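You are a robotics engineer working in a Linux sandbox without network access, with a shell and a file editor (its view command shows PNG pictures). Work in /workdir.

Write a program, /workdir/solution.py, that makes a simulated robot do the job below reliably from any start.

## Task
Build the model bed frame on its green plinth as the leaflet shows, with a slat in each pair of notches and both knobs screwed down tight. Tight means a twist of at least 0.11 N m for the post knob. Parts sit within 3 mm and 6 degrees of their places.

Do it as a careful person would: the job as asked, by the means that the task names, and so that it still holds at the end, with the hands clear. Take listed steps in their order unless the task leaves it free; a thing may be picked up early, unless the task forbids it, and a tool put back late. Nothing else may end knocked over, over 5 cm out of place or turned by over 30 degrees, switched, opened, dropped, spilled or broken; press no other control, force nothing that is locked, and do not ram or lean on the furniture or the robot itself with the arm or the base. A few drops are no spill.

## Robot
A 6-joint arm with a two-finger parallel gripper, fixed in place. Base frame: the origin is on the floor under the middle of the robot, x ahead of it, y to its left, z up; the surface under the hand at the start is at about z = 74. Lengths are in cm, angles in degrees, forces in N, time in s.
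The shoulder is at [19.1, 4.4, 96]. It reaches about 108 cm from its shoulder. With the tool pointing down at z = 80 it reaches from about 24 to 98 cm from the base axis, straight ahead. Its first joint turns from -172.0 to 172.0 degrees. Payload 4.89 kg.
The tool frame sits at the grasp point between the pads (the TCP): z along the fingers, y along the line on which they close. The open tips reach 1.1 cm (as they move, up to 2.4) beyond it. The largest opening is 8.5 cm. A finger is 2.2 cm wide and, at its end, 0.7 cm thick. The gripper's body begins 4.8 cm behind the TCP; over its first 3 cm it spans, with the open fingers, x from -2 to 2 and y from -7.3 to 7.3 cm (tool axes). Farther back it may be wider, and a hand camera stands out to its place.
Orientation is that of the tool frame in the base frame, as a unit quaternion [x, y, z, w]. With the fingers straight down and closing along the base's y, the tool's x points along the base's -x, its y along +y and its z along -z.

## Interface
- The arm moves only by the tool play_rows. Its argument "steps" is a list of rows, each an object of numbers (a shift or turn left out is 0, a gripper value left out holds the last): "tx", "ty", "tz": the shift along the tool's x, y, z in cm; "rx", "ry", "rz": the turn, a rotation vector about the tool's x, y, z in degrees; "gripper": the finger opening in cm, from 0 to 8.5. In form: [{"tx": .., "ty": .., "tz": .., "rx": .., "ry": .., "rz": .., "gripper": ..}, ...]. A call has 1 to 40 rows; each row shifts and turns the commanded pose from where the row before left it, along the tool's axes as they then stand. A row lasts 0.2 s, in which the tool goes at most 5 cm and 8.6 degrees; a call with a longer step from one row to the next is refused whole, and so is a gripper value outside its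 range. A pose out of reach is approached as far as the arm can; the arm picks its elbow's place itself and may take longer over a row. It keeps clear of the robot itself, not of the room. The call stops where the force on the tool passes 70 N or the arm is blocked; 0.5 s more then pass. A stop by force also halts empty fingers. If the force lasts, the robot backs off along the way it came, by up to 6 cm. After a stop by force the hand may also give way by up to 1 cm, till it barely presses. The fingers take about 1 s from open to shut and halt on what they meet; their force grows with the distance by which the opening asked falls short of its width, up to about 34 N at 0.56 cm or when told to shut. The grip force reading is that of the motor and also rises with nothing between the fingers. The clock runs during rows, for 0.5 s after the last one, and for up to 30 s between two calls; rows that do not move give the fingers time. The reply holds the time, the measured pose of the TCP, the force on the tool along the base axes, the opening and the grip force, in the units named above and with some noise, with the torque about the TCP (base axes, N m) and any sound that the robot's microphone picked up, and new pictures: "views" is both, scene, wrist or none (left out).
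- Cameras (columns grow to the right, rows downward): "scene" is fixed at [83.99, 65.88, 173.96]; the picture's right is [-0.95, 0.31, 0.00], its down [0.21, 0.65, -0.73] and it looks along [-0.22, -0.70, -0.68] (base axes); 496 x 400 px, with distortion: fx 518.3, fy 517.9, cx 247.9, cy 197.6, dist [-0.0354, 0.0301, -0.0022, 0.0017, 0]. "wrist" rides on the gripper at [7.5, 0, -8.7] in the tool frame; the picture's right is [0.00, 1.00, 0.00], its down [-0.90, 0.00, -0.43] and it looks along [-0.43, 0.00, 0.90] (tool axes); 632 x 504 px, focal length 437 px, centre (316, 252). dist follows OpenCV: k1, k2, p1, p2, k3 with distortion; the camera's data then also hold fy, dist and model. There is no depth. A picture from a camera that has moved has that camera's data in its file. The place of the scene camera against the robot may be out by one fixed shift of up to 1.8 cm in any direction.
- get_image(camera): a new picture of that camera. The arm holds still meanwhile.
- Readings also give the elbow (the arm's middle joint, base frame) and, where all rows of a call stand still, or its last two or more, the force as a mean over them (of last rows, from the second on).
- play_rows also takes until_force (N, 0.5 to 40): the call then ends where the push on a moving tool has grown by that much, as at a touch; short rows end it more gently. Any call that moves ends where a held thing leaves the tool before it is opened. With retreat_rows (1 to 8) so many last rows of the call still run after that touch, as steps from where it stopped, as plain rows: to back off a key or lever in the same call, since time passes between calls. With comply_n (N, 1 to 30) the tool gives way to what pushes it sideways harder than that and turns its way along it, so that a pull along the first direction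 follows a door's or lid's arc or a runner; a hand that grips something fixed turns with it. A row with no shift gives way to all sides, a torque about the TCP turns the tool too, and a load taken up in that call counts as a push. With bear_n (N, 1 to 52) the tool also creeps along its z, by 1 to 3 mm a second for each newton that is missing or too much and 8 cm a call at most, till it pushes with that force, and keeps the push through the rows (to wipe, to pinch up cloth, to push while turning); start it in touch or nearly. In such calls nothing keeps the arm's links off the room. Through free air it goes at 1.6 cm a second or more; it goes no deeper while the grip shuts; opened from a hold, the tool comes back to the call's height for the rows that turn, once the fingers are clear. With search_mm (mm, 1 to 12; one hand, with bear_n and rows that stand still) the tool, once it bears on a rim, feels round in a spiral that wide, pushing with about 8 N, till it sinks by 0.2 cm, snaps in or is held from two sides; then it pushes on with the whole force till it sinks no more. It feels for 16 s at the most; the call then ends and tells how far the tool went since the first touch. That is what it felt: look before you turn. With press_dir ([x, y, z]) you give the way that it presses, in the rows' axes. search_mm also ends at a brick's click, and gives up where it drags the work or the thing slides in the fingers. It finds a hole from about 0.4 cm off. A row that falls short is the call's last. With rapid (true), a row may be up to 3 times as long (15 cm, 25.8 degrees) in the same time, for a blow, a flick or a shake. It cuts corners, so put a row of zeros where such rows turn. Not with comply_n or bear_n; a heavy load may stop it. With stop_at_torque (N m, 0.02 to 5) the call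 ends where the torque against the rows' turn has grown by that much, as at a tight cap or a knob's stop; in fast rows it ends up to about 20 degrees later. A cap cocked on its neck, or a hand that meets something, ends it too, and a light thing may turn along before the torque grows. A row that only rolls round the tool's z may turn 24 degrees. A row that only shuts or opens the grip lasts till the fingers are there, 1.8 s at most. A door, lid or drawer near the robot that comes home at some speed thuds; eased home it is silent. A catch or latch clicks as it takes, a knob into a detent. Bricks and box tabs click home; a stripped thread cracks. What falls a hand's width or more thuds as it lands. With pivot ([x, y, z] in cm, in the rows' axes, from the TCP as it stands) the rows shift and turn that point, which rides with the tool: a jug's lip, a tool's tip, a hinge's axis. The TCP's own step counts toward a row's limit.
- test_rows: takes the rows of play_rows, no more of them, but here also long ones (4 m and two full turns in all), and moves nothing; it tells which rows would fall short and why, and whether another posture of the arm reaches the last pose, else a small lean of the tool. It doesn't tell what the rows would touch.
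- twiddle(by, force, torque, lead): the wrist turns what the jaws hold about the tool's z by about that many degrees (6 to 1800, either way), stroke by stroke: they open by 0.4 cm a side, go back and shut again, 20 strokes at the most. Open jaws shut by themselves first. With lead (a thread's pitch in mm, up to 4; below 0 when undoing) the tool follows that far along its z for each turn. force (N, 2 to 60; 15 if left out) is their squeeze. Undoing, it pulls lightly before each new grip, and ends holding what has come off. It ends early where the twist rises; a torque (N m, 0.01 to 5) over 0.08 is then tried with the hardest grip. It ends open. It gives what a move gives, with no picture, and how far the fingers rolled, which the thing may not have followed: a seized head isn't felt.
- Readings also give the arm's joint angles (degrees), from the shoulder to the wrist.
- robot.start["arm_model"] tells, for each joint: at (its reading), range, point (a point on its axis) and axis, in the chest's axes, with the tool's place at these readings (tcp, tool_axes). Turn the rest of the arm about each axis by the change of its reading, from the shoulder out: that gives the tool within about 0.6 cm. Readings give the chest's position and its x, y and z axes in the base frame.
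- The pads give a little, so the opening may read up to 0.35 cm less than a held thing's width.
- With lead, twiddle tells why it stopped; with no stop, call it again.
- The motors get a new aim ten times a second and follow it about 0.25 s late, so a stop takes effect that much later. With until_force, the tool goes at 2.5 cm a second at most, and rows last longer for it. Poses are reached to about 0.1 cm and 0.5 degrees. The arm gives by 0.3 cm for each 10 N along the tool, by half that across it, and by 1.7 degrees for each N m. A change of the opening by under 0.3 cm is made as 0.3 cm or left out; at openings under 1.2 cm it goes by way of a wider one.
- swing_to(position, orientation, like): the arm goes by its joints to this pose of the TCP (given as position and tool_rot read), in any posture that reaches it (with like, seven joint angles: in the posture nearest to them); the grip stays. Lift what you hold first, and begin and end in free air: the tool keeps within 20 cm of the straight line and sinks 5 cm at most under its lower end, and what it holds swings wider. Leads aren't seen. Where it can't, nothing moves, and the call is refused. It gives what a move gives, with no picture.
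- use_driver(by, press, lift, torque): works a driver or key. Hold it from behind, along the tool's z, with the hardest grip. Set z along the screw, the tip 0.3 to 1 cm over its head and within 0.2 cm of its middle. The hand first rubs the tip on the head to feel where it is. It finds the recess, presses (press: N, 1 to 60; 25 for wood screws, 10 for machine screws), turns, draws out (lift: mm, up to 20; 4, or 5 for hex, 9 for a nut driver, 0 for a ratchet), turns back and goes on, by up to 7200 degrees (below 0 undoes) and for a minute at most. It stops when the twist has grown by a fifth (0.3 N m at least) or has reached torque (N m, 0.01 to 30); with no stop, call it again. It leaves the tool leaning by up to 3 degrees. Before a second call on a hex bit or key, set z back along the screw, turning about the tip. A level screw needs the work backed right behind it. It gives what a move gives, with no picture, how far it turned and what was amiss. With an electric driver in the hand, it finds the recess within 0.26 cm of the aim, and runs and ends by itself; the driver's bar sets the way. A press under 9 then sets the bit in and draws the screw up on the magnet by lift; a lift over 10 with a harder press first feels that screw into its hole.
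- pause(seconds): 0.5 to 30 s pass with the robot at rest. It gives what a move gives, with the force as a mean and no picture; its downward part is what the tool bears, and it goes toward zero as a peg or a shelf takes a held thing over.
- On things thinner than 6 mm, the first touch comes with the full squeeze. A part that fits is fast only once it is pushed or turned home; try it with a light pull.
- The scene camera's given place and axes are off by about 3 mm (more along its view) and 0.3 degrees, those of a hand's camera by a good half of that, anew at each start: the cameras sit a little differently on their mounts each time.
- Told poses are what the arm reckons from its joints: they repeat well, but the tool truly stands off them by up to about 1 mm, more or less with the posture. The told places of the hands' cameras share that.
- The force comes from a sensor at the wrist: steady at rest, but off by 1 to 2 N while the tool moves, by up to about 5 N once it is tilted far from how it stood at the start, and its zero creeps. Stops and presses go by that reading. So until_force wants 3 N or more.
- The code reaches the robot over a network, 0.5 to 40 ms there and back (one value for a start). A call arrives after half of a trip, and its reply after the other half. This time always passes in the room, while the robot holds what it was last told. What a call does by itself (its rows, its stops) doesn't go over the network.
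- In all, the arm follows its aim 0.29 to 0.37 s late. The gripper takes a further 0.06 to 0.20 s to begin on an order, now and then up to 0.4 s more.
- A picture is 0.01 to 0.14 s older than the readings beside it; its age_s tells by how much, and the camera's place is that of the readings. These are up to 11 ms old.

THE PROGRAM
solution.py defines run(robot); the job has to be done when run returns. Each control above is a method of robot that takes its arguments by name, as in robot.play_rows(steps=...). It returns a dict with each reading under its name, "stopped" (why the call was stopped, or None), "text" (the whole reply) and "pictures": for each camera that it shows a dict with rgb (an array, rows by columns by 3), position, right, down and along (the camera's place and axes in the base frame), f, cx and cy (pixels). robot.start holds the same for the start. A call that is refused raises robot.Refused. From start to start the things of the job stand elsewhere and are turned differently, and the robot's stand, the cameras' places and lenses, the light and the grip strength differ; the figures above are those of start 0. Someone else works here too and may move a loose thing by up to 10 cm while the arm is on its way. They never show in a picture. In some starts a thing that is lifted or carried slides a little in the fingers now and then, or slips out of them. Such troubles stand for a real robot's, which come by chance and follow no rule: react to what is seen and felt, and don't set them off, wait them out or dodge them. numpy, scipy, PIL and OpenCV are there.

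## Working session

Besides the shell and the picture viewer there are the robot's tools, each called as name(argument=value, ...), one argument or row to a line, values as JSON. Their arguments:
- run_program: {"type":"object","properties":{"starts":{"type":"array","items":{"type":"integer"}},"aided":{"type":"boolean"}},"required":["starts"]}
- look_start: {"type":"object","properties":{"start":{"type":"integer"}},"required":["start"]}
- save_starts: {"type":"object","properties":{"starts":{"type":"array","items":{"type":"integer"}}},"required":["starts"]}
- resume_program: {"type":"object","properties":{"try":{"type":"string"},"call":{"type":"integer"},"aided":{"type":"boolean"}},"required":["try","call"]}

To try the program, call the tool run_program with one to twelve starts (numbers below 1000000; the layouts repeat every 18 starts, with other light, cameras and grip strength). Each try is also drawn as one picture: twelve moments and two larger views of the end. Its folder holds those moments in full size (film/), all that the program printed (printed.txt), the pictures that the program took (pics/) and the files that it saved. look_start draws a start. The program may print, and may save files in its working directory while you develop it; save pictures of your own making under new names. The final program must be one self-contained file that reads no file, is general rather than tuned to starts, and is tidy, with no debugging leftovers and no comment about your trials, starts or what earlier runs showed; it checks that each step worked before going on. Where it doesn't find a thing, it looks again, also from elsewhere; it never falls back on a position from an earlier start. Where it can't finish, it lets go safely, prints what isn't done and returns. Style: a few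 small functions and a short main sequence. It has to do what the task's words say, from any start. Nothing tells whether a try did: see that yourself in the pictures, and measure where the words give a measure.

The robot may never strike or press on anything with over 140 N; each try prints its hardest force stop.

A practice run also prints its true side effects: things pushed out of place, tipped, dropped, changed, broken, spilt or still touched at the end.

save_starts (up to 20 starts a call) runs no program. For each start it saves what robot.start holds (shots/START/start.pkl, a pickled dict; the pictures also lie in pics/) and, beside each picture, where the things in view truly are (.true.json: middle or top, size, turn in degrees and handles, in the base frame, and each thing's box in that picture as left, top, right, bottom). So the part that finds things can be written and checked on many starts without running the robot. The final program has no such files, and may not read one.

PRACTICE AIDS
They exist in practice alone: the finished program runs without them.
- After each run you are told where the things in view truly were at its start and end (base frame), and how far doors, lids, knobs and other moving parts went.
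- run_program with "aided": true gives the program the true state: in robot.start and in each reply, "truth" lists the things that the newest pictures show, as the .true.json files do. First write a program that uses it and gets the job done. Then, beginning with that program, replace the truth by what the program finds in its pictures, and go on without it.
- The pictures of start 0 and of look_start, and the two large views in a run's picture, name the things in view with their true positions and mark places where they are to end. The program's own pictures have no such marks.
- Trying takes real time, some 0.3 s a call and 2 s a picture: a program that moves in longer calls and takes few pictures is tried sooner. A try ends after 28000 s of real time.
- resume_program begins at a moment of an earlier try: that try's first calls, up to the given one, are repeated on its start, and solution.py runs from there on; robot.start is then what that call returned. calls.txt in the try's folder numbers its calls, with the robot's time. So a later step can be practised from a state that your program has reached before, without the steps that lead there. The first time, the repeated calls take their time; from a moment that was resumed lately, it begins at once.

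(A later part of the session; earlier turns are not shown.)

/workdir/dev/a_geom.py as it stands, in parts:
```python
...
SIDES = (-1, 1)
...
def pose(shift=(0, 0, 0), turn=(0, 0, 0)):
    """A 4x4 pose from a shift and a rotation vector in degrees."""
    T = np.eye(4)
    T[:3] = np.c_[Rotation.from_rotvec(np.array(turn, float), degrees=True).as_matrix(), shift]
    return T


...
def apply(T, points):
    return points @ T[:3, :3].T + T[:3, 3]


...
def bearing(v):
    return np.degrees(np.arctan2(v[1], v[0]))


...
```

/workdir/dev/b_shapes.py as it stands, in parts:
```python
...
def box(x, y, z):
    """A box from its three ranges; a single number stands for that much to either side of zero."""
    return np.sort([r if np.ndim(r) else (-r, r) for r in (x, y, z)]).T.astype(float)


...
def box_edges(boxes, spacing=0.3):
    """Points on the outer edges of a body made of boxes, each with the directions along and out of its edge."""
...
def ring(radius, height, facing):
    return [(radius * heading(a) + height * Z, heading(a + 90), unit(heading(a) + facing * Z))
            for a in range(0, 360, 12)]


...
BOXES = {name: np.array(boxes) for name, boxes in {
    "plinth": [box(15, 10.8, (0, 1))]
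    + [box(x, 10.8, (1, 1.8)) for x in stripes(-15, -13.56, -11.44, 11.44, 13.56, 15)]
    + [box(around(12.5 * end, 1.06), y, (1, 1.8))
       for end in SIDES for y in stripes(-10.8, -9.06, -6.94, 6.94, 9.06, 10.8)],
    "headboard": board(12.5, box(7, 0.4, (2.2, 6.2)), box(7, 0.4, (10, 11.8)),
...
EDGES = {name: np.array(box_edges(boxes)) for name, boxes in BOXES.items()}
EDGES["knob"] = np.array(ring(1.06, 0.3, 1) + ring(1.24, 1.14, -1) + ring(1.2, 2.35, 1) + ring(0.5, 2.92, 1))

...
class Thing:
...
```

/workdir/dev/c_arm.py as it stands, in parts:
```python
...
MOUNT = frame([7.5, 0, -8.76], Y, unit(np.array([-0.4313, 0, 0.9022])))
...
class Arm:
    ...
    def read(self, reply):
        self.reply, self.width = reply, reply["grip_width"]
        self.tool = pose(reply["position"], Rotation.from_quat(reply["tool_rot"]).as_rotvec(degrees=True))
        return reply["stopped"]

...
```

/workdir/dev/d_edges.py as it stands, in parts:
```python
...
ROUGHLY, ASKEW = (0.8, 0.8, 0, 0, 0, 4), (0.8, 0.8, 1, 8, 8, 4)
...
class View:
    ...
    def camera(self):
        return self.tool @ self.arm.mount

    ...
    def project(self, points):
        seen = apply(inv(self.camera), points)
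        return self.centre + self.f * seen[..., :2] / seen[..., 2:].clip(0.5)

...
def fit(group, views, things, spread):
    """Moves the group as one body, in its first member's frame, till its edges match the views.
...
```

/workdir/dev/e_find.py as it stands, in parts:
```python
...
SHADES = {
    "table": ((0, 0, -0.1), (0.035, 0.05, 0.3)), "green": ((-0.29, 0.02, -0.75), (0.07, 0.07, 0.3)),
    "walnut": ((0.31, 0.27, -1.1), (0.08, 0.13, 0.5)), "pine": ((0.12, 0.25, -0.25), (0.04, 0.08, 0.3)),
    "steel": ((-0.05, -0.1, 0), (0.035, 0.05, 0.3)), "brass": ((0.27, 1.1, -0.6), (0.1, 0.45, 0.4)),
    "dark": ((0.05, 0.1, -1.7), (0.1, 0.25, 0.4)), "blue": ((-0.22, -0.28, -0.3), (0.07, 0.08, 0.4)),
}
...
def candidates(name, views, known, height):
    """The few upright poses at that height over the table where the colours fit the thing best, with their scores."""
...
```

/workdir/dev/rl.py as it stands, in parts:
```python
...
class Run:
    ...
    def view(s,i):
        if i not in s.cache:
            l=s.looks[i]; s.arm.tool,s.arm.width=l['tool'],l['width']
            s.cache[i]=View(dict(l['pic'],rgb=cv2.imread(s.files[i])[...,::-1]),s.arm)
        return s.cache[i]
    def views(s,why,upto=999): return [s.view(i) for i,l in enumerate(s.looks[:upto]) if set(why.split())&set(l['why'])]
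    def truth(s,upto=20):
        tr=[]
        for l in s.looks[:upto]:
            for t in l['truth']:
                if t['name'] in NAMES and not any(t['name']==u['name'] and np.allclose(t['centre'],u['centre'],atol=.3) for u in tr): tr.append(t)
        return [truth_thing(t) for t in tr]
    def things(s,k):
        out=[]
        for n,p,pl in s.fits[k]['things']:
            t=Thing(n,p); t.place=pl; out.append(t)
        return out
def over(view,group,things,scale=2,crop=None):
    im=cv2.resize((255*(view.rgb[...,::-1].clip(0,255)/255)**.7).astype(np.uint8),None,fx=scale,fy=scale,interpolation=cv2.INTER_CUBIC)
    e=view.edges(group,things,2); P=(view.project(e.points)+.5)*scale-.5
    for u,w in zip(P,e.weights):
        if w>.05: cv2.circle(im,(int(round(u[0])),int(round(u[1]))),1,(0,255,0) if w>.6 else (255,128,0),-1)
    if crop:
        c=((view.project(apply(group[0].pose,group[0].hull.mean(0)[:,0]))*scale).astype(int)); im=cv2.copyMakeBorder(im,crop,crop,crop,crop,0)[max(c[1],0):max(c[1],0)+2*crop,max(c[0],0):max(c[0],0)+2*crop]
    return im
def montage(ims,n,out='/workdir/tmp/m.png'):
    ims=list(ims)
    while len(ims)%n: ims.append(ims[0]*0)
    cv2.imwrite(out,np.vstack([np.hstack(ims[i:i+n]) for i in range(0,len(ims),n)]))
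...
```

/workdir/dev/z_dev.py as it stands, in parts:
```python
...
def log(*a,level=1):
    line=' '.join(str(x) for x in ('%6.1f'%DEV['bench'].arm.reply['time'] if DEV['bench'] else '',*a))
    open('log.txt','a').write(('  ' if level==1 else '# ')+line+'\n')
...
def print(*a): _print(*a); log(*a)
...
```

run_program(
  starts=[37,38,39,42,43,44,46,47,48,49,50,51],
  aided=true,
)

```text
start 37: the program ran to its end; ended at 189 s after 79 calls; force stops 0; side effects: none; picture: runs/021_start37/film.png
truly, at the start (base frame, cm): model plinth middle [64.9, -32.2, 74.9], turned 142.0 degrees; model headboard middle [91.3, -20.5, 80.8], turned -142.0 degrees; model footboard middle [43.8, -45.4, 77.6], turned 138.0 degrees; side rail middle [74.6, -17.2, 75.5], turned 136.0 degrees; side rail middle [95.5, -5.4, 75.5], turned 146.0 degrees; center beam middle [46.0, -20.5, 74.8], turned -147.0 degrees; bed slat middle [35.3, -40.0, 74.4], turned 126.0 degrees; bed slat middle [27.9, -47.1, 74.4], turned 45.0 degrees; bed slat middle [28.4, -57.0, 74.4], turned -140.0 degrees; bed slat middle [43.0, -67.4, 74.4], turned 46.0 degrees; bed slat middle [51.6, -55.5, 74.4], turned 47.0 degrees; bed slat middle [19.6, -61.5, 74.4], turned -158.0 degrees; post knob middle [64.8, 2.9, 75.4], turned -154.0 degrees; post knob middle [62.3, -3.0, 75.4], turned -154.0 degrees
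truly, at the end (base frame, cm): model plinth middle [64.9, -32.2, 74.9], turned 142.0 degrees; model headboard middle [91.3, -20.5, 80.8], turned -142.0 degrees; model footboard middle [43.8, -45.4, 77.6], turned 138.0 degrees; side rail middle [74.6, -17.2, 75.5], turned 136.0 degrees; side rail middle [95.5, -5.4, 75.5], turned 146.0 degrees; center beam middle [46.0, -20.5, 74.8], turned -147.0 degrees; bed slat middle [35.3, -40.0, 74.4], turned 126.0 degrees; bed slat middle [27.9, -47.1, 74.4], turned 45.0 degrees; bed slat middle [28.4, -57.0, 74.4], turned -140.0 degrees; bed slat middle [43.0, -67.4, 74.4], turned 46.0 degrees; bed slat middle [51.6, -55.5, 74.4], turned 47.0 degrees; bed slat middle [19.6, -61.5, 74.4], turned -158.0 degrees; post knob middle [64.8, 2.9, 75.4], turned -154.0 degrees; post knob middle [62.3, -3.0, 75.4], turned -154.0 degrees
Trouble: the plinth isn't where it was.
Not done: headboard, footboard, rail, rail, beam, slat, slat, slat, slat, slat, slat, knob, knob.

start 38: the program ran to its end; ended at 118 s after 53 calls; force stops 0; side effects: none; picture: runs/021_start38/film.png
truly, at the start (base frame, cm): model plinth middle [71.3, -44.3, 74.9], turned 139.0 degrees; model headboard middle [100.2, -27.3, 80.8], turned -134.0 degrees; model footboard middle [49.9, -54.0, 77.6], turned -113.0 degrees; side rail middle [81.0, -31.2, 75.5], turned 130.0 degrees; side rail middle [87.6, -30.2, 75.5], turned 138.0 degrees; center beam middle [62.2, -23.1, 74.8], turned -136.0 degrees; bed slat middle [41.2, -58.5, 74.4], turned -129.0 degrees; bed slat middle [28.2, -73.5, 74.4], turned -138.0 degrees; bed slat middle [30.5, -66.2, 74.4], turned -110.0 degrees; bed slat middle [67.7, -72.8, 74.4], turned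 51.0 degrees; bed slat middle [53.5, -75.9, 74.4], turned -108.0 degrees; bed slat middle [37.4, -60.9, 74.4], turned -136.0 degrees; post knob middle [91.5, -15.8, 75.4], turned -1.0 degrees; post knob middle [88.2, -5.4, 75.4], turned -119.0 degrees
truly, at the end (base frame, cm): model plinth middle [71.3, -44.3, 74.9], turned 139.0 degrees; model headboard middle [100.2, -27.3, 80.8], turned -134.0 degrees; model footboard middle [49.9, -54.0, 77.6], turned -113.0 degrees; side rail middle [81.0, -31.2, 75.5], turned 130.0 degrees; side rail middle [87.6, -30.2, 75.5], turned 138.0 degrees; center beam middle [62.2, -23.1, 74.8], turned -136.0 degrees; bed slat middle [41.2, -58.5, 74.4], turned -129.0 degrees; bed slat middle [28.2, -73.5, 74.4], turned -138.0 degrees; bed slat middle [30.5, -66.2, 74.4], turned -110.0 degrees; bed slat middle [67.7, -72.8, 74.4], turned 51.0 degrees; bed slat middle [53.5, -75.9, 74.4], turned -108.0 degrees; bed slat middle [37.4, -60.9, 74.4], turned -136.0 degrees; post knob middle [91.5, -15.8, 75.4], turned -1.0 degrees; post knob middle [88.2, -5.4, 75.4], turned -119.0 degrees
Not done: headboard, footboard, rail, rail, beam, slat, slat, slat, slat, slat, slat, knob, knob.

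start 39: the program ran to its end; ended at 120 s after 53 calls; force stops 0; side effects: none; picture: runs/021_start39/film.png
truly, at the start (base frame, cm): model plinth middle [66.1, -34.0, 74.9], turned -136.0 degrees; model headboard middle [93.6, -4.2, 80.8], turned 9.0 degrees; model footboard middle [51.8, -47.2, 77.6], turned 45.0 degrees; side rail middle [77.3, -16.8, 75.5], turned 141.0 degrees; side rail middle [79.5, -10.0, 75.5], turned -41.0 degrees; center beam middle [52.1, -21.7, 74.8], turned -134.0 degrees; bed slat middle [41.8, -46.4, 74.4], turned 38.0 degrees; bed slat middle [55.8, -24.1, 74.4], turned 142.0 degrees; bed slat middle [31.6, -48.9, 74.4], turned -124.0 degrees; bed slat middle [60.0, -61.5, 74.4], turned 145.0 degrees; bed slat middle [50.3, -75.7, 74.4], turned 72.0 degrees; bed slat middle [44.7, -64.9, 74.4], turned 120.0 degrees; post knob middle [89.8, -20.4, 75.4], turned -130.0 degrees; post knob middle [80.0, 3.6, 75.4], turned -89.0 degrees
truly, at the end (base frame, cm): model plinth middle [66.1, -34.0, 74.9], turned -136.0 degrees; model headboard middle [93.6, -4.2, 80.8], turned 9.0 degrees; model footboard middle [51.8, -47.2, 77.6], turned 45.0 degrees; side rail middle [77.3, -16.8, 75.5], turned 141.0 degrees; side rail middle [79.5, -10.0, 75.5], turned -41.0 degrees; center beam middle [52.1, -21.7, 74.8], turned -134.0 degrees; bed slat middle [41.8, -46.4, 74.4], turned 38.0 degrees; bed slat middle [55.8, -24.1, 74.4], turned 142.0 degrees; bed slat middle [31.6, -48.9, 74.4], turned -124.0 degrees; bed slat middle [60.0, -61.5, 74.4], turned 145.0 degrees; bed slat middle [50.3, -75.7, 74.4], turned 72.0 degrees; bed slat middle [44.7, -64.9, 74.4], turned 120.0 degrees; post knob middle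 [89.8, -20.4, 75.4], turned -130.0 degrees; post knob middle [80.0, 3.6, 75.4], turned -89.0 degrees
Not done: headboard, footboard, rail, rail, beam, slat, slat, slat, slat, slat, slat, knob, knob.

start 42: the program ran to its end; ended at 117 s after 53 calls; force stops 0; side effects: none; picture: runs/021_start42/film.png
truly, at the start (base frame, cm): model plinth middle [65.4, -35.9, 74.9], turned 133.0 degrees; model headboard middle [98.1, -14.2, 80.8], turned -172.0 degrees; model footboard middle [50.3, -55.0, 77.6], turned 28.0 degrees; side rail middle [77.0, -24.3, 75.5], turned 140.0 degrees; side rail middle [81.1, -19.9, 75.5], turned 142.0 degrees; center beam middle [46.8, -26.2, 74.8], turned 56.0 degrees; bed slat middle [34.6, -50.5, 74.4], turned -136.0 degrees; bed slat middle [35.5, -60.4, 74.4], turned -137.0 degrees; bed slat middle [24.4, -72.1, 74.4], turned 74.0 degrees; bed slat middle [56.0, -77.2, 74.4], turned 105.0 degrees; bed slat middle [29.8, -61.9, 74.4], turned 47.0 degrees; bed slat middle [44.0, -68.1, 74.4], turned -47.0 degrees; post knob middle [71.5, -6.1, 75.4], turned 40.0 degrees; post knob middle [64.8, -12.0, 75.4], turned 151.0 degrees
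truly, at the end (base frame, cm): model plinth middle [65.4, -35.9, 74.9], turned 133.0 degrees; model headboard middle [98.1, -14.2, 80.8], turned -172.0 degrees; model footboard middle [50.3, -55.0, 77.6], turned 28.0 degrees; side rail middle [77.0, -24.3, 75.5], turned 140.0 degrees; side rail middle [81.1, -19.9, 75.5], turned 142.0 degrees; center beam middle [46.8, -26.2, 74.8], turned 56.0 degrees; bed slat middle [35.5, -60.4, 74.4], turned -137.0 degrees; bed slat middle [56.0, -77.2, 74.4], turned 105.0 degrees; bed slat middle [44.0, -68.1, 74.4], turned -47.0 degrees; post knob middle [71.5, -6.1, 75.4], turned 40.0 degrees; post knob middle [64.8, -12.0, 75.4], turned 151.0 degrees
Not done: headboard, footboard, rail, rail, beam, slat, slat, slat, slat, slat, slat, knob, knob.

start 43: the program ran to its end; ended at 118 s after 53 calls; force stops 0; side effects: none; picture: runs/021_start43/film.png
truly, at the start (base frame, cm): model plinth middle [68.7, -41.5, 74.9], turned 137.0 degrees; model headboard middle [88.2, -1.7, 80.8], turned 79.0 degrees; model footboard middle [58.2, -55.6, 77.6], turned 41.0 degrees; side rail middle [81.1, -23.1, 75.5], turned 134.0 degrees; side rail middle [93.7, -26.4, 75.5], turned 119.0 degrees; center beam middle [75.2, -26.3, 74.8], turned -44.0 degrees; bed slat middle [52.5, -26.2, 74.4], turned 139.0 degrees; bed slat middle [38.6, -53.0, 74.4], turned -123.0 degrees; bed slat middle [53.8, -65.4, 74.4], turned -138.0 degrees; bed slat middle [54.3, -82.3, 74.4], turned -146.0 degrees; post knob middle [77.2, -12.9, 75.4], turned -164.0 degrees; post knob middle [69.1, -9.2, 75.4], turned -69.0 degrees
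truly, at the end (base frame, cm): model plinth middle [68.7, -41.5, 74.9], turned 137.0 degrees; model headboard middle [88.2, -1.7, 80.8], turned 79.0 degrees; model footboard middle [58.2, -55.6, 77.6], turned 41.0 degrees; side rail middle [81.1, -23.1, 75.5], turned 134.0 degrees; side rail middle [93.7, -26.4, 75.5], turned 119.0 degrees; center beam middle [75.2, -26.3, 74.8], turned -44.0 degrees; bed slat middle [52.5, -26.2, 74.4], turned 139.0 degrees; bed slat middle [28.1, -62.4, 74.4], turned -139.0 degrees; bed slat middle [38.6, -53.0, 74.4], turned -123.0 degrees; bed slat middle [53.3, -58.5, 74.4], turned 51.0 degrees; bed slat middle [53.8, -65.4, 74.4], turned -138.0 degrees; bed slat middle [54.3, -82.3, 74.4], turned -146.0 degrees; post knob middle [77.2, -12.9, 75.4], turned -164.0 degrees; post knob middle [69.1, -9.2, 75.4], turned -69.0 degrees
Not done: headboard, footboard, rail, rail, beam, slat, slat, slat, slat, slat, slat, knob, knob.

start 44: the program ran to its end; ended at 118 s after 53 calls; force stops 0; side effects: none; picture: runs/021_start44/film.png
truly, at the start (base frame, cm): model plinth middle [69.2, -24.5, 74.9], turned -47.0 degrees; model headboard middle [95.3, -12.9, 80.8], turned -143.0 degrees; model footboard middle [59.9, -42.4, 77.6], turned 15.0 degrees; side rail middle [97.0, -1.2, 75.5], turned -35.0 degrees; side rail middle [84.7, -15.8, 75.5], turned 131.0 degrees; center beam middle [51.7, -15.1, 74.8], turned -136.0 degrees; bed slat middle [33.8, -35.1, 74.4], turned 102.0 degrees; bed slat middle [20.5, -51.7, 74.4], turned 120.0 degrees; bed slat middle [32.3, -62.8, 74.4], turned 19.0 degrees; bed slat middle [54.7, -52.6, 74.4], turned -139.0 degrees; bed slat middle [40.3, -49.3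, 74.4], turned -147.0 degrees; bed slat middle [45.9, -65.5, 74.4], turned -134.0 degrees; post knob middle [79.1, -2.5, 75.4], turned 118.0 degrees; post knob middle [51.2, -10.3, 75.4], turned -32.0 degrees
truly, at the end (base frame, cm): model plinth middle [69.2, -24.5, 74.9], turned -47.0 degrees; model headboard middle [95.3, -12.9, 80.8], turned -143.0 degrees; model footboard middle [59.9, -42.4, 77.6], turned 15.0 degrees; side rail middle [97.0, -1.2, 75.5], turned -35.0 degrees; side rail middle [84.7, -15.8, 75.5], turned 131.0 degrees; center beam middle [51.7, -15.1, 74.8], turned -136.0 degrees; bed slat middle [33.8, -35.1, 74.4], turned 102.0 degrees; bed slat middle [54.7, -52.6, 74.4], turned -139.0 degrees; bed slat middle [40.3, -49.3, 74.4], turned -147.0 degrees; bed slat middle [45.9, -65.5, 74.4], turned -134.0 degrees; post knob middle [79.1, -2.5, 75.4], turned 118.0 degrees; post knob middle [51.2, -10.3, 75.4], turned -32.0 degrees
Not done: headboard, footboard, rail, rail, beam, slat, slat, slat, slat, slat, slat, knob, knob.

start 46: the program ran to its end; ended at 117 s after 53 calls; force stops 0; side effects: none; picture: runs/021_start46/film.png
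truly, at the start (base frame, cm): model plinth middle [71.0, -24.1, 74.9], turned -36.0 degrees; model headboard middle [95.2, 10.5, 80.8], turned -53.0 degrees; model footboard middle [61.9, -43.5, 77.6], turned 59.0 degrees; side rail middle [78.3, -3.8, 75.5], turned 135.0 degrees; side rail middle [100.3, -10.0, 75.5], turned 121.0 degrees; center beam middle [50.5, -12.4, 74.8], turned -139.0 degrees; bed slat middle [49.3, -29.5, 74.4], turned -146.0 degrees; bed slat middle [52.2, -57.7, 74.4], turned -124.0 degrees; bed slat middle [40.4, -31.9, 74.4], turned -107.0 degrees; bed slat middle [55.5, -46.8, 74.4], turned -138.0 degrees; bed slat middle [62.4, -59.4, 74.4], turned -135.0 degrees; bed slat middle [35.7, -45.4, 74.4], turned 74.0 degrees; post knob middle [81.5, 5.8, 75.4], turned -171.0 degrees; post knob middle [105.8, -2.3, 75.4], turned 35.0 degrees
truly, at the end (base frame, cm): model plinth middle [71.0, -24.1, 74.9], turned -36.0 degrees; model headboard middle [95.2, 10.5, 80.8], turned -53.0 degrees; model footboard middle [61.9, -43.5, 77.6], turned 59.0 degrees; side rail middle [78.3, -3.8, 75.5], turned 135.0 degrees; side rail middle [100.3, -10.0, 75.5], turned 121.0 degrees; center beam middle [50.5, -12.4, 74.8], turned -139.0 degrees; bed slat middle [49.3, -29.5, 74.4], turned -146.0 degrees; bed slat middle [52.2, -57.7, 74.4], turned -124.0 degrees; bed slat middle [40.4, -31.9, 74.4], turned -107.0 degrees; bed slat middle [55.5, -46.8, 74.4], turned -138.0 degrees; bed slat middle [62.4, -59.4, 74.4], turned -135.0 degrees; bed slat middle [35.7, -45.4, 74.4], turned 74.0 degrees; post knob middle [81.5, 5.8, 75.4], turned -171.0 degrees; post knob middle [105.8, -2.3, 75.4], turned 35.0 degrees
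Not done: headboard, footboard, rail, rail, beam, slat, slat, slat, slat, slat, slat, knob, knob.

start 47: the program ran to its end; ended at 118 s after 53 calls; force stops 0; side effects: none; picture: runs/021_start47/film.png
truly, at the start (base frame, cm): model plinth middle [60.7, -34.8, 74.9], turned -136.0 degrees; model headboard middle [77.3, -2.5, 80.8], turned -146.0 degrees; model footboard middle [34.8, -41.4, 77.6], turned 53.0 degrees; side rail middle [75.3, -21.6, 75.5], turned 130.0 degrees; side rail middle [79.0, -14.9, 75.5], turned 128.0 degrees; center beam middle [47.9, -20.6, 74.8], turned -141.0 degrees; bed slat middle [23.6, -63.2, 74.4], turned -132.0 degrees; bed slat middle [17.0, -45.6, 74.4], turned -50.0 degrees; bed slat middle [33.6, -55.0, 74.4], turned 45.0 degrees; bed slat middle [45.2, -53.9, 74.4], turned 172.0 degrees; bed slat middle [49.3, -62.9, 74.4], turned 134.0 degrees; bed slat middle [32.6, -63.7, 74.4], turned 52.0 degrees; post knob middle [91.5, -6.0, 75.4], turned -97.0 degrees; post knob middle [64.3, -6.3, 75.4], turned 118.0 degrees; bed frame leaflet middle [78.9, -57.2, 87.3], turned -133.0 degrees
truly, at the end (base frame, cm): model plinth middle [60.7, -34.8, 74.9], turned -136.0 degrees; model headboard middle [77.3, -2.5, 80.8], turned -146.0 degrees; model footboard middle [34.8, -41.4, 77.6], turned 53.0 degrees; side rail middle [75.3, -21.6, 75.5], turned 130.0 degrees; side rail middle [79.0, -14.9, 75.5], turned 128.0 degrees; center beam middle [47.9, -20.6, 74.8], turned -141.0 degrees; bed slat middle [23.6, -63.2, 74.4], turned -132.0 degrees; bed slat middle [17.0, -45.6, 74.4], turned -50.0 degrees; bed slat middle [33.6, -55.0, 74.4], turned 45.0 degrees; bed slat middle [45.2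, -53.9, 74.4], turned 172.0 degrees; bed slat middle [49.3, -62.9, 74.4], turned 134.0 degrees; bed slat middle [32.6, -63.7, 74.4], turned 52.0 degrees; post knob middle [91.5, -6.0, 75.4], turned -97.0 degrees; post knob middle [64.3, -6.3, 75.4], turned 118.0 degrees
Not done: headboard, footboard, rail, rail, beam, slat, slat, slat, slat, slat, slat, knob, knob.

start 48: the program ran to its end; ended at 117 s after 53 calls; force stops 0; side effects: none; picture: runs/021_start48/film.png
truly, at the start (base frame, cm): model plinth middle [65.2, -41.1, 74.9], turned -141.0 degrees; model headboard middle [90.0, -18.1, 80.8], turned -135.0 degrees; model footboard middle [45.7, -51.2, 77.6], turned 47.0 degrees; side rail middle [81.0, -26.6, 75.5], turned 134.0 degrees; side rail middle [83.0, -21.2, 75.5], turned 130.0 degrees; center beam middle [55.9, -25.9, 74.8], turned -141.0 degrees; bed slat middle [39.7, -53.4, 74.4], turned -128.0 degrees; bed slat middle [35.3, -59.2, 74.4], turned -151.0 degrees; bed slat middle [25.1, -64.7, 74.4], turned -126.0 degrees; bed slat middle [59.7, -75.4, 74.4], turned -133.0 degrees; bed slat middle [48.1, -76.4, 74.4], turned 80.0 degrees; bed slat middle [66.8, -64.4, 74.4], turned 122.0 degrees; post knob middle [100.6, -17.4, 75.4], turned 125.0 degrees; post knob middle [67.1, -9.6, 75.4], turned -146.0 degrees
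truly, at the end (base frame, cm): model plinth middle [65.2, -41.1, 74.9], turned -141.0 degrees; model headboard middle [90.0, -18.1, 80.8], turned -135.0 degrees; model footboard middle [45.7, -51.2, 77.6], turned 47.0 degrees; side rail middle [81.0, -26.6, 75.5], turned 134.0 degrees; side rail middle [83.0, -21.2, 75.5], turned 130.0 degrees; center beam middle [55.9, -25.9, 74.8], turned -141.0 degrees; bed slat middle [39.7, -53.4, 74.4], turned -128.0 degrees; bed slat middle [35.3, -59.2, 74.4], turned -151.0 degrees; bed slat middle [25.1, -64.7, 74.4], turned -126.0 degrees; bed slat middle [59.7, -75.4, 74.4], turned -133.0 degrees; bed slat middle [48.1, -76.4, 74.4], turned 80.0 degrees; bed slat middle [66.8, -64.4, 74.4], turned 122.0 degrees; post knob middle [100.6, -17.4, 75.4], turned 125.0 degrees; post knob middle [67.1, -9.6, 75.4], turned -146.0 degrees
Not done: headboard, footboard, rail, rail, beam, slat, slat, slat, slat, slat, slat, knob, knob.

start 49: the program ran to its end; ended at 119 s after 53 calls; force stops 0; side effects: none; picture: runs/021_start49/film.png
truly, at the start (base frame, cm): model plinth middle [69.0, -29.3, 74.9], turned -135.0 degrees; model headboard middle [97.6, -11.9, 80.8], turned 41.0 degrees; model footboard middle [53.4, -45.3, 77.6], turned 47.0 degrees; side rail middle [79.8, -14.8, 75.5], turned 134.0 degrees; side rail middle [80.5, -7.5, 75.5], turned 130.0 degrees; center beam middle [47.2, -27.3, 74.8], turned -143.0 degrees; bed slat middle [38.4, -42.7, 74.4], turned -145.0 degrees; bed slat middle [21.5, -50.3, 74.4], turned -76.0 degrees; bed slat middle [34.1, -55.6, 74.4], turned -41.0 degrees; bed slat middle [72.6, -49.2, 74.4], turned 150.0 degrees; bed slat middle [44.3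, -52.2, 74.4], turned -49.0 degrees; bed slat middle [47.8, -62.8, 74.4], turned -43.0 degrees; post knob middle [105.8, -22.6, 75.4], turned -168.0 degrees; post knob middle [84.8, 13.6, 75.4], turned -81.0 degrees
truly, at the end (base frame, cm): model plinth middle [69.0, -29.3, 74.9], turned -135.0 degrees; model headboard middle [97.6, -11.9, 80.8], turned 41.0 degrees; model footboard middle [53.4, -45.3, 77.6], turned 47.0 degrees; side rail middle [79.8, -14.8, 75.5], turned 134.0 degrees; side rail middle [80.5, -7.5, 75.5], turned 130.0 degrees; center beam middle [47.2, -27.3, 74.8], turned -143.0 degrees; bed slat middle [38.4, -42.7, 74.4], turned -145.0 degrees; bed slat middle [21.5, -50.3, 74.4], turned -76.0 degrees; bed slat middle [34.1, -55.6, 74.4], turned -41.0 degrees; bed slat middle [72.6, -49.2, 74.4], turned 150.0 degrees; bed slat middle [44.3, -52.2, 74.4], turned -49.0 degrees; bed slat middle [47.8, -62.8, 74.4], turned -43.0 degrees; post knob middle [105.8, -22.6, 75.4], turned -168.0 degrees; post knob middle [84.8, 13.6, 75.4], turned -81.0 degrees
Not done: headboard, footboard, rail, rail, beam, slat, slat, slat, slat, slat, slat, knob, knob.

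start 50: the program ran to its end; ended at 121 s after 53 calls; force stops 0; side effects: none; picture: runs/021_start50/film.png
truly, at the start (base frame, cm): model plinth middle [68.7, -42.7, 74.9], turned -148.0 degrees; model headboard middle [88.7, -6.5, 80.8], turned -129.0 degrees; model footboard middle [52.5, -59.4, 77.6], turned 52.0 degrees; side rail middle [80.6, -24.9, 75.5], turned 131.0 degrees; side rail middle [81.5, -13.5, 75.5], turned 143.0 degrees; center beam middle [49.1, -33.9, 74.8], turned -154.0 degrees; bed slat middle [37.4, -53.7, 74.4], turned -133.0 degrees; bed slat middle [32.4, -55.9, 74.4], turned -126.0 degrees; bed slat middle [23.1, -62.2, 74.4], turned 3.0 degrees; bed slat middle [50.7, -67.1, 74.4], turned -139.0 degrees; bed slat middle [45.7, -68.1, 74.4], turned -134.0 degrees; bed slat middle [42.9, -71.5, 74.4], turned -140.0 degrees; post knob middle [66.1, -10.9, 75.4], turned 137.0 degrees; post knob middle [65.4, -18.2, 75.4], turned -47.0 degrees
truly, at the end (base frame, cm): model plinth middle [68.7, -42.7, 74.9], turned -148.0 degrees; model headboard middle [88.7, -6.5, 80.8], turned -129.0 degrees; model footboard middle [52.5, -59.4, 77.6], turned 52.0 degrees; side rail middle [80.6, -24.9, 75.5], turned 131.0 degrees; side rail middle [81.5, -13.5, 75.5], turned 143.0 degrees; center beam middle [49.1, -33.9, 74.8], turned -154.0 degrees; bed slat middle [37.4, -53.7, 74.4], turned -133.0 degrees; bed slat middle [32.4, -55.9, 74.4], turned -126.0 degrees; bed slat middle [23.1, -62.2, 74.4], turned 3.0 degrees; bed slat middle [50.7, -67.1, 74.4], turned -139.0 degrees; bed slat middle [45.7, -68.1, 74.4], turned -134.0 degrees; bed slat middle [42.9, -71.5, 74.4], turned -140.0 degrees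; post knob middle [66.1, -10.9, 75.4], turned 137.0 degrees; post knob middle [65.4, -18.2, 75.4], turned -47.0 degrees
Not done: headboard, footboard, rail, rail, beam, slat, slat, slat, slat, slat, slat, knob, knob.

start 51: the program ran to its end; ended at 119 s after 53 calls; force stops 0; side effects: none; picture: runs/021_start51/film.png
truly, at the start (base frame, cm): model plinth middle [72.4, -40.1, 74.9], turned -149.0 degrees; model headboard middle [95.5, -16.3, 80.8], turned -130.0 degrees; model footboard middle [57.4, -61.9, 77.6], turned -119.0 degrees; side rail middle [85.4, -21.8, 75.5], turned 135.0 degrees; side rail middle [94.0, -3.2, 75.5], turned 141.0 degrees; center beam middle [62.5, -17.5, 74.8], turned 30.0 degrees; bed slat middle [39.8, -48.2, 74.4], turned -137.0 degrees; bed slat middle [35.5, -73.0, 74.4], turned -67.0 degrees; bed slat middle [46.8, -32.9, 74.4], turned 158.0 degrees; bed slat middle [32.4, -56.1, 74.4], turned 23.0 degrees; bed slat middle [48.4, -64.1, 74.4], turned -141.0 degrees; bed slat middle [46.4, -69.2, 74.4], turned -134.0 degrees; post knob middle [92.1, -22.5, 75.4], turned -98.0 degrees; post knob middle [79.7, -2.6, 75.4], turned 73.0 degrees
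truly, at the end (base frame, cm): model plinth middle [72.4, -40.1, 74.9], turned -149.0 degrees; model headboard middle [95.5, -16.3, 80.8], turned -130.0 degrees; model footboard middle [57.4, -61.9, 77.6], turned -119.0 degrees; side rail middle [85.4, -21.8, 75.5], turned 135.0 degrees; side rail middle [94.0, -3.2, 75.5], turned 141.0 degrees; center beam middle [62.5, -17.5, 74.8], turned 30.0 degrees; bed slat middle [39.8, -48.2, 74.4], turned -137.0 degrees; bed slat middle [35.5, -73.0, 74.4], turned -67.0 degrees; bed slat middle [46.8, -32.9, 74.4], turned 158.0 degrees; bed slat middle [32.4, -56.1, 74.4], turned 23.0 degrees; bed slat middle [48.4, -64.1, 74.4], turned -141.0 degrees; bed slat middle [46.4, -69.2, 74.4], turned -134.0 degrees; post knob middle [92.1, -22.5, 75.4], turned -98.0 degrees; post knob middle [79.7, -2.6, 75.4], turned 73.0 degrees
Not done: headboard, footboard, rail, rail, beam, slat, slat, slat, slat, slat, slat, knob, knob.
```

```bash
cd /workdir; cat runs/021_start37/log.txt | cut -c1-150; grep -h "plinth\|leaflet\|survey" runs/021_start3[89]/log.txt runs/021_start[45]*/log.txt | grep -v "fit map" | cut -c10-70 | paste - - - 
```

```text
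#   26.2    find plinth [ 65.7  -33.01  74.  ] 142
    62.9 calibrate 0.59 [ 0.11 -0.14 -0.18] [0. 0. 0.]
    62.9 Trouble: the plinth isn't where it was.
#   90.0    find plinth [ 64.93 -32.23  74.  ] 142
   127.8 calibrate 1.00 [ 0.11 -0.14 -0.15] [ 0.  0. -0.]
#  127.8    fit map_table plinth WHOLE_BED v21 q1.00 [-0.01  0.    0.  ] [-0.  -0.1 -0. ] 
#  127.8    find leaflet [ 88. -54.  74.] -136
   187.0 survey 1 0 [ 83.8 -13.4  37.1 112.8]
   189.4 Not done: headboard, footboard, rail, rail, beam, slat, slat, slat, slat, slat, slat, knob, knob.
   189.4 real 179 s
   find plinth [ 71.45 -44.43  74.  ] 139	   find leaflet [ 97. -64.  74.] -144	survey 1 0 [ 76.1 142.3  76.7 -42.4]
   find plinth [ 66.51 -33.98  74.  ] 44	   find leaflet [ 89.5 -58.   74. ] -132	survey 1 0 [ 37.4 117.7  83.4 -46.4]
   find plinth [ 65.42 -35.58  74.  ] 133	   find leaflet [ 93.5 -54.   74. ] -140	survey 1 0 [ 41.7 118.1  77.5 -46.4]
   find plinth [ 68.57 -41.74  74.  ] 137	   find leaflet [ 95.  -61.5  74. ] -136	survey 1 0 [ 83.  -50.7  36.2 122.4]
   find plinth [ 68.94 -24.23  74.  ] 133	   find leaflet [ 91.5 -48.5  74. ] -144	survey 1 0 [ 87.3 -41.3  32.2 112.6]
   find plinth [ 70.81 -23.94  74.  ] 144	   find leaflet [ 90.  -46.5  74. ] -132	survey 1 0 [ 93.5 -40.7  26.3 112.2]
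   find plinth [ 60.77 -34.87  74.  ] 44	   find leaflet [ 79.5 -58.   74. ] -132	survey 1 0 [ 42.3 112.8  77.9 -41.1]
   find plinth [ 65.44 -41.06  74.  ] 39	   find leaflet [ 90.  -65.5  74. ] -140	survey 1 0 [ 42.2 122.9  77.6 -51.3]
   find plinth [ 69.03 -29.27  74.  ] 45	   find leaflet [ 92. -56.  74.] -140	survey 1 0 [ 68.6 136.4  63.7 -33.8]
   find plinth [ 68.73 -42.56  74.  ] 33	   find leaflet [ 90. -64.  74.] -128	survey 1 0 [ 41.9 122.6  78.2 -51.1]
   find plinth [ 72.41 -39.98  74.  ] 31	   find leaflet [ 90.5 -65.   74. ] -136	survey 1 0 [ 38.  123.5  81.9 -51.8]
```

```bash
cd /workdir; cat > tmp/e8.py <<'E'
from rl import *
r=Run('021_start37'); r.arm.mount=MOUNT
V=[r.view(i) for i in range(4)]
for sc,w in candidates('plinth',V,[],0):
    t=Thing('plinth',w); q=fit([t],V,[t],ROUGHLY); print(sc,w[:3,3],bearing(w[:3,0]),q,t.position,bearing(t.pose[:3,0]))
f=[f for f in r.fits if f['why'][0]=='find'][:4]
t=Thing('plinth',max(f,key=lambda f:f['q'])['after'])
montage([cv2.resize(over(r.view(i),[t],[t],1),None,fx=.66,fy=.66,interpolation=cv2.INTER_AREA) for i in (0,1,2,3,7,8)],3)
E
./py tmp/e8.py
```

```text
0.7290113 [ 66.5 -33.   74. ] 140.0 0.7570152485029104 [ 65.7   -33.012  74.   ] 142.46638695079355
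0.61695457 [ 69. -35.  74.] 140.0 0.5676285673653575 [ 69.197 -35.704  74.   ] 142.48116853690243
0.54536784 [ 66.5 -35.5  74. ] 156.0 0.30916504083599644 [ 67.038 -35.786  74.   ] 152.28445844128208
0.5307388 [ 71.5 -37.   74. ] 140.0 0.5175034776830364 [ 70.961 -37.059  74.   ] 142.50101513605864
```

View /workdir/tmp/m.png

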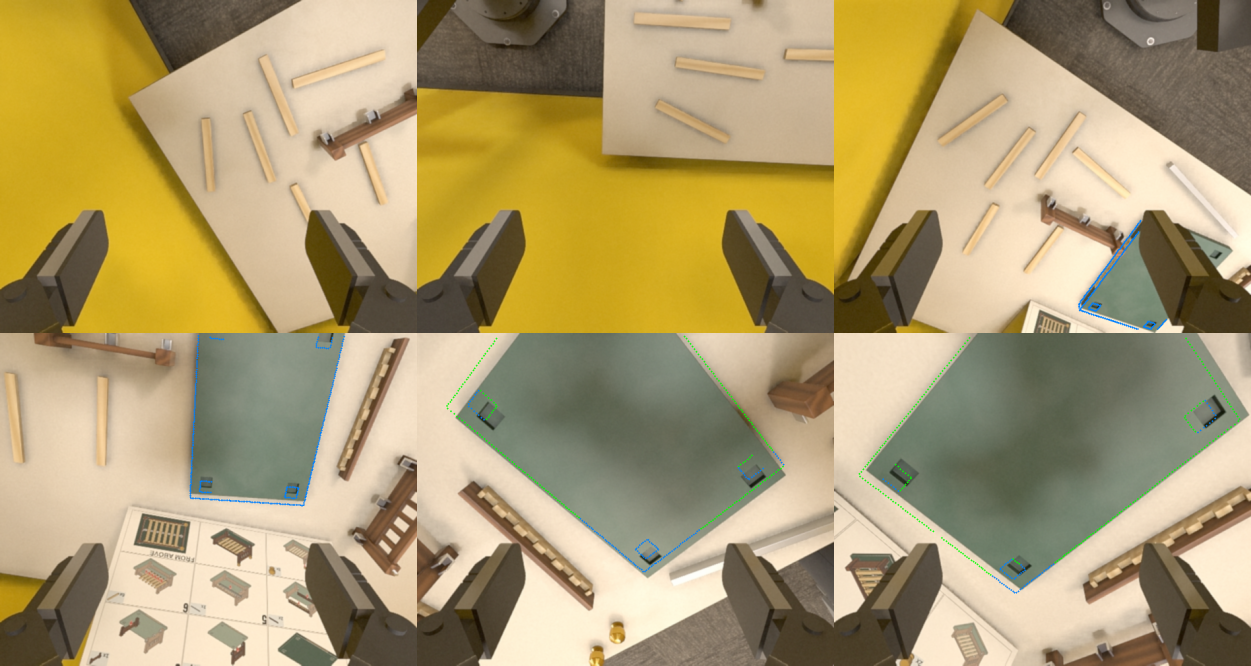

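```bash
cd /workdir; cat > tmp/f1.py <<'E'
from rl import *
import util
L=util.L
def top_inset(a,dz):
    E=np.array(box_edges(BOXES['beam']))
    top=E[:,0,2]>1.599
    E[top,0]-=a*1.414*E[top,2]*(1,1,0); E[top,0,2]+=dz
    return E
variants={'old':np.array(box_edges(BOXES['beam'])),'small':np.array(box_edges(np.array([box(11.91,.51,(0,1.66))]))),'top.09':top_inset(.09,.05),'top.09z0':top_inset(.09,0),'top.06':top_inset(.06,.03),'top.12':top_inset(.12,.06)}
cases=[]
for d in sorted(glob.glob('/workdir/runs/02[01]_*')):
    r=Run(d.split('/')[-1])
    if '020' in d:
        for k,f in enumerate(r.fits):
            if len(f['group'])==1 and f['things'][f['group'][0]][0]=='beam' and f['kind'] in('ROUGHLY','AS_GRIPPED','SEATED') and f['why'][0]!='find' and (f['kind']!='SEATED' or f['why'][0]=='fit_either'):
                tr=[t for t in r.looks[f['views'][0]]['truth'] if t['name']=='center beam'][0]
                if tr['tilt']<2: cases.append((f['kind'],r,k,tr))
    V=r.views('map_table',40)[-7:]+r.views('find_parts',40)[:4] if '021' in d else [r.view(i) for i in range(4,15)]
    cases.append(('survey',r,V,r.truth(15)))
for nm,E in variants.items():
    L.EDGES['beam']=E; res={}
    for kind,r,k,tr in cases:
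        if kind=='survey':
            th=r.truth(15); part=[t for t in th if t.name=='beam'][0]; p0=part.pose.copy(); q=fit([part],k,th,ROUGHLY); e=(inv(part.pose)@p0)[:2,3]
        else:
            f=r.fits[k]; th=r.things(k); part=th[f['group'][0]]; q=fit([part],[r.view(i) for i in f['views']],th,globals()[kind]); e=((tr['centre']-apply(part.pose,.8*Z))@part.pose[:3,:3])[:2]
        res.setdefault(kind,[]).append([q,*e])
    print(nm)
    for kind,a in res.items(): a=np.array(a); print('  ',kind,len(a),'q min %.2f mean %.2f'%(a[:,0].min(),a[:,0].mean()),'mean',a[:,1:].mean(0),'rms',np.sqrt((a[:,1:]**2).mean(0)))
E
time ./py tmp/f1.py
```

```text
old
   ROUGHLY 6 q min 0.69 mean 0.83 mean [-0.102  0.038] rms [0.12  0.052]
   AS_GRIPPED 4 q min 0.80 mean 0.87 mean [-0.116  0.033] rms [0.122 0.082]
   SEATED 4 q min 0.90 mean 0.94 mean [-0.023  0.018] rms [0.042 0.062]
   survey 16 q min 0.78 mean 0.89 mean [-0.028  0.019] rms [0.078 0.07 ]
small
   ROUGHLY 6 q min 0.88 mean 0.97 mean [-0.074  0.011] rms [0.125 0.052]
   AS_GRIPPED 4 q min 0.55 mean 0.70 mean [-0.099  0.034] rms [0.102 0.111]
   SEATED 4 q min 0.53 mean 0.67 mean [ 0.003 -0.014] rms [0.052 0.045]
   survey 16 q min 0.73 mean 0.87 mean [-0.04   0.018] rms [0.09  0.071]
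top.09
   ROUGHLY 6 q min 0.79 mean 0.93 mean [-0.073  0.014] rms [0.087 0.054]
   AS_GRIPPED 4 q min 0.55 mean 0.66 mean [-0.099  0.034] rms [0.101 0.112]
   SEATED 4 q min 0.48 mean 0.73 mean [-0.016  0.008] rms [0.037 0.064]
   survey 16 q min 0.76 mean 0.86 mean [-0.024  0.011] rms [0.075 0.072]
top.09z0
   ROUGHLY 6 q min 0.85 mean 0.94 mean [-0.075  0.015] rms [0.089 0.055]
   AS_GRIPPED 4 q min 0.53 mean 0.65 mean [-0.098  0.034] rms [0.101 0.114]
   SEATED 4 q min 0.47 mean 0.64 mean [0.    0.008] rms [0.09  0.063]
   survey 16 q min 0.72 mean 0.85 mean [-0.018  0.015] rms [0.068 0.073]
top.06
   ROUGHLY 6 q min 0.76 mean 0.95 mean [-0.083  0.01 ] rms [0.097 0.05 ]
   AS_GRIPPED 4 q min 0.60 mean 0.82 mean [-0.106  0.001] rms [0.108 0.055]
   SEATED 4 q min 0.70 mean 0.84 mean [-0.014  0.009] rms [0.029 0.063]
   survey 16 q min 0.81 mean 0.89 mean [-0.025  0.013] rms [0.077 0.069]
top.12
   ROUGHLY 6 q min 0.53 mean 0.73 mean [-0.091 -0.   ] rms [0.127 0.075]
   AS_GRIPPED 4 q min 0.44 mean 0.54 mean [-0.092  0.029] rms [0.097 0.121]
   SEATED 4 q min 0.42 mean 0.62 mean [0.001 0.007] rms [0.083 0.061]
   survey 16 q min 0.73 mean 0.81 mean [-0.024  0.011] rms [0.07  0.076]
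real	1m12.653s
user	1m8.582s
sys	0m3.969s
```

```bash
cd /workdir; cat > tmp/f2.py <<'E'
exec(open('tmp/f1.py').read().split("for nm,E in variants")[0].replace("'/workdir/runs/02[01]_*'","'/workdir/runs/020_*'"))
ims=[]
for nm in ('old','small','top.06'):
    L.EDGES['beam']=variants[nm]
    for kind,r,k,tr in cases:
        if kind!='AS_GRIPPED': continue
        f=r.fits[k]; th=r.things(k); part=th[f['group'][0]]; p0=part.pose; v=r.view(f['views'][0]); q=fit([part],[v],th,globals()[kind])
        print(nm,'%.2f'%q,(inv(p0)@part.pose)[:3,3],((tr['centre']-apply(part.pose,.8*Z))@part.pose[:3,:3]), apply(inv(part.pose),v.camera[:3,3]))
        ends=[v.project(apply(part.pose,np.array([s*12,0,1.6]))) for s in SIDES]; e=min(ends,key=lambda p:p[1]).astype(int)
        im=over(v,[part],th,4); ims.append(cv2.copyMakeBorder(im,160,160,160,160,0)[e[1]*4+90:e[1]*4+290,e[0]*4:e[0]*4+320])
montage(ims,4)
E
./py tmp/f2.py
```

```text
old 0.97 [-0.017  0.004  0.   ] [-0.067  0.106  0.009] [-11.965  -0.003  11.525]
old 0.80 [0.001 0.037 0.   ] [-0.137 -0.062 -0.084] [-12.079  -0.032  11.379]
old 0.92 [-0.005 -0.027  0.   ] [-0.096 -0.017 -0.028] [-12.033  -0.147  11.503]
old 0.80 [ 0.015 -0.065 -0.   ] [-0.166  0.107 -0.019] [-11.806  -0.033  11.204]
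small 0.63 [ 0.    -0.094  0.   ] [-0.085  0.204  0.009] [-11.983   0.085  11.525]
small 0.84 [-0.    -0.011  0.   ] [-0.136 -0.015 -0.084] [-12.078  -0.038  11.379]
small 0.76 [-0.     0.038  0.   ] [-0.101 -0.082 -0.028] [-12.039  -0.12   11.503]
small 0.55 [-0.074  0.013  0.   ] [-0.077  0.029 -0.019] [-11.718  -0.018  11.204]
top.06 0.60 [-0.001  0.068 -0.   ] [-0.084  0.042  0.009] [-11.982  -0.071  11.525]
top.06 0.90 [ 0.001  0.02  -0.   ] [-0.137 -0.046 -0.084] [-12.079  -0.047  11.379]
top.06 0.81 [-0.004  0.017 -0.   ] [-0.096 -0.061 -0.028] [-12.034  -0.141  11.503]
top.06 0.96 [-0.044 -0.027  0.   ] [-0.106  0.069 -0.019] [-11.747  -0.047  11.204]
```

View /workdir/tmp/m.png

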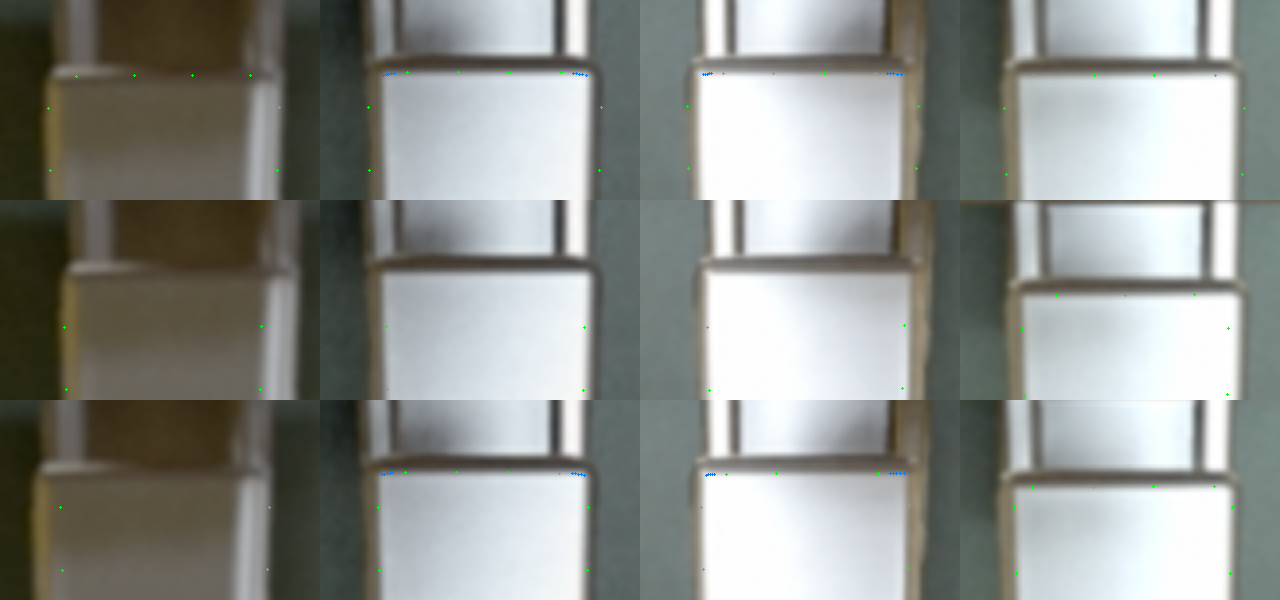

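```bash
cd /workdir; python - <<'E'
s=open('tmp/f1.py').read()
a=s.index('variants='); b=s.index('cases=[]')
s=s[:a]+'''def rim(a,bottom):
    E=np.array(box_edges(np.array([box(12-a,.6-a,(0,1.6))]),0.2)); top=E[E[:,0,2]>1.599]*[[1],[1],[0]]
    E=np.array(box_edges(BOXES['beam']))
    return np.vstack([top,E[(E[:,0,2]<.001)&(abs(E[:,1,0])>.5)]]) if bottom else top
variants={'rim.06':rim(.06,0),'rim.06b':rim(.06,1),'rim.075':rim(.075,0),'rim.045':rim(.045,0)}
'''+s[b:]
open('tmp/f1.py','w').write(s)
E
time ./py tmp/f1.py
```

```text
rim.06
   ROUGHLY 6 q min 0.97 mean 0.99 mean [-0.051 -0.007] rms [0.094 0.045]
   AS_GRIPPED 4 q min 0.53 mean 0.77 mean [-0.061  0.002] rms [0.068 0.057]
   SEATED 4 q min 0.81 mean 0.93 mean [-0.016  0.003] rms [0.037 0.056]
   survey 16 q min 0.85 mean 0.95 mean [-0.021  0.014] rms [0.072 0.068]
rim.06b
   ROUGHLY 6 q min 0.77 mean 0.95 mean [-0.051 -0.003] rms [0.094 0.044]
   AS_GRIPPED 4 q min 0.53 mean 0.77 mean [-0.061  0.002] rms [0.068 0.057]
   SEATED 4 q min 0.88 mean 0.95 mean [-0.016  0.007] rms [0.037 0.063]
   survey 16 q min 0.83 mean 0.92 mean [-0.021  0.013] rms [0.071 0.068]
rim.075
   ROUGHLY 6 q min 0.95 mean 0.99 mean [-0.036 -0.007] rms [0.085 0.044]
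   AS_GRIPPED 4 q min 0.66 mean 0.76 mean [-0.04   0.037] rms [0.054 0.106]
   SEATED 4 q min 0.53 mean 0.81 mean [-0.006 -0.007] rms [0.039 0.047]
   survey 16 q min 0.83 mean 0.93 mean [-0.025  0.012] rms [0.073 0.07 ]
rim.045
   ROUGHLY 6 q min 0.94 mean 0.99 mean [-0.064 -0.006] rms [0.101 0.044]
   AS_GRIPPED 4 q min 0.70 mean 0.83 mean [-0.076  0.006] rms [0.082 0.061]
   SEATED 4 q min 0.98 mean 0.99 mean [-0.021  0.011] rms [0.041 0.062]
   survey 16 q min 0.88 mean 0.95 mean [-0.023  0.016] rms [0.076 0.068]
real	0m52.220s
user	0m48.659s
sys	0m3.506s
```

```bash
cd /workdir; python - <<'E'
p='dev/b_shapes.py'; s=open(p).read()
s=s.replace('''EDGES["knob"] = np.array(ring(''','''# The shiny parts show other lines: the beam the rim of its flat top, a knob its rings.
EDGES["beam"] = np.array([(point, along, 0 * out) for point, along, out
                          in box_edges(np.array([box(11.91, 0.555, (0, 1.6))]), 0.2) if out[2] > 0.5])
EDGES["knob"] = np.array(ring(''')
open(p,'w').write(s)
E
cat > tmp/g1.py <<'E'
from rl import *
import util
L=util.L
def mk(n,k,win):
  def shades_of(view):
    red, green, blue = np.log(view.rgb + 4).transpose(2, 0, 1)
    tint = np.dstack([red - green, green - blue, green])
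    pale = (norm(tint[..., :2] - (0.04, 0.13), axis=2) < 0.2) & (green > np.percentile(green, 90) - 0.6)
    tint -= np.median(tint[pale], 0) if pale.any() else 0
    for _ in range(n):
        plain = np.float32(norm(tint / (0.09*k, 0.16*k, 0.8), axis=2) < 1)[..., None]
        tint -= cv2.blur(tint * plain, (win, win)) / (cv2.blur(plain, (win, win))[..., None] + 0.05)
    odds = {name: (1 + (((tint - usual) / spread) ** 2).sum(2) / 6) ** -4 for name, (usual, spread) in SHADES.items()}
    total = sum(odds.values())
    return {name: np.float32(odd / total) for name, odd in odds.items()}
  return shades_of
if __name__=='__main__':
    r=Run('020_start23'); ims=[]
    for f in (mk(1,1,71),mk(4,1,71),mk(8,.8,71)):
        for i in (11,9,4,6):
            s=f(r.view(i)); ims.append((255*np.dstack([s['table'],s['pine'],s['walnut']])).astype(np.uint8)[::2,::2])
    montage(ims,4)
E
./py tmp/g1.py
```

```text
(no output)
```

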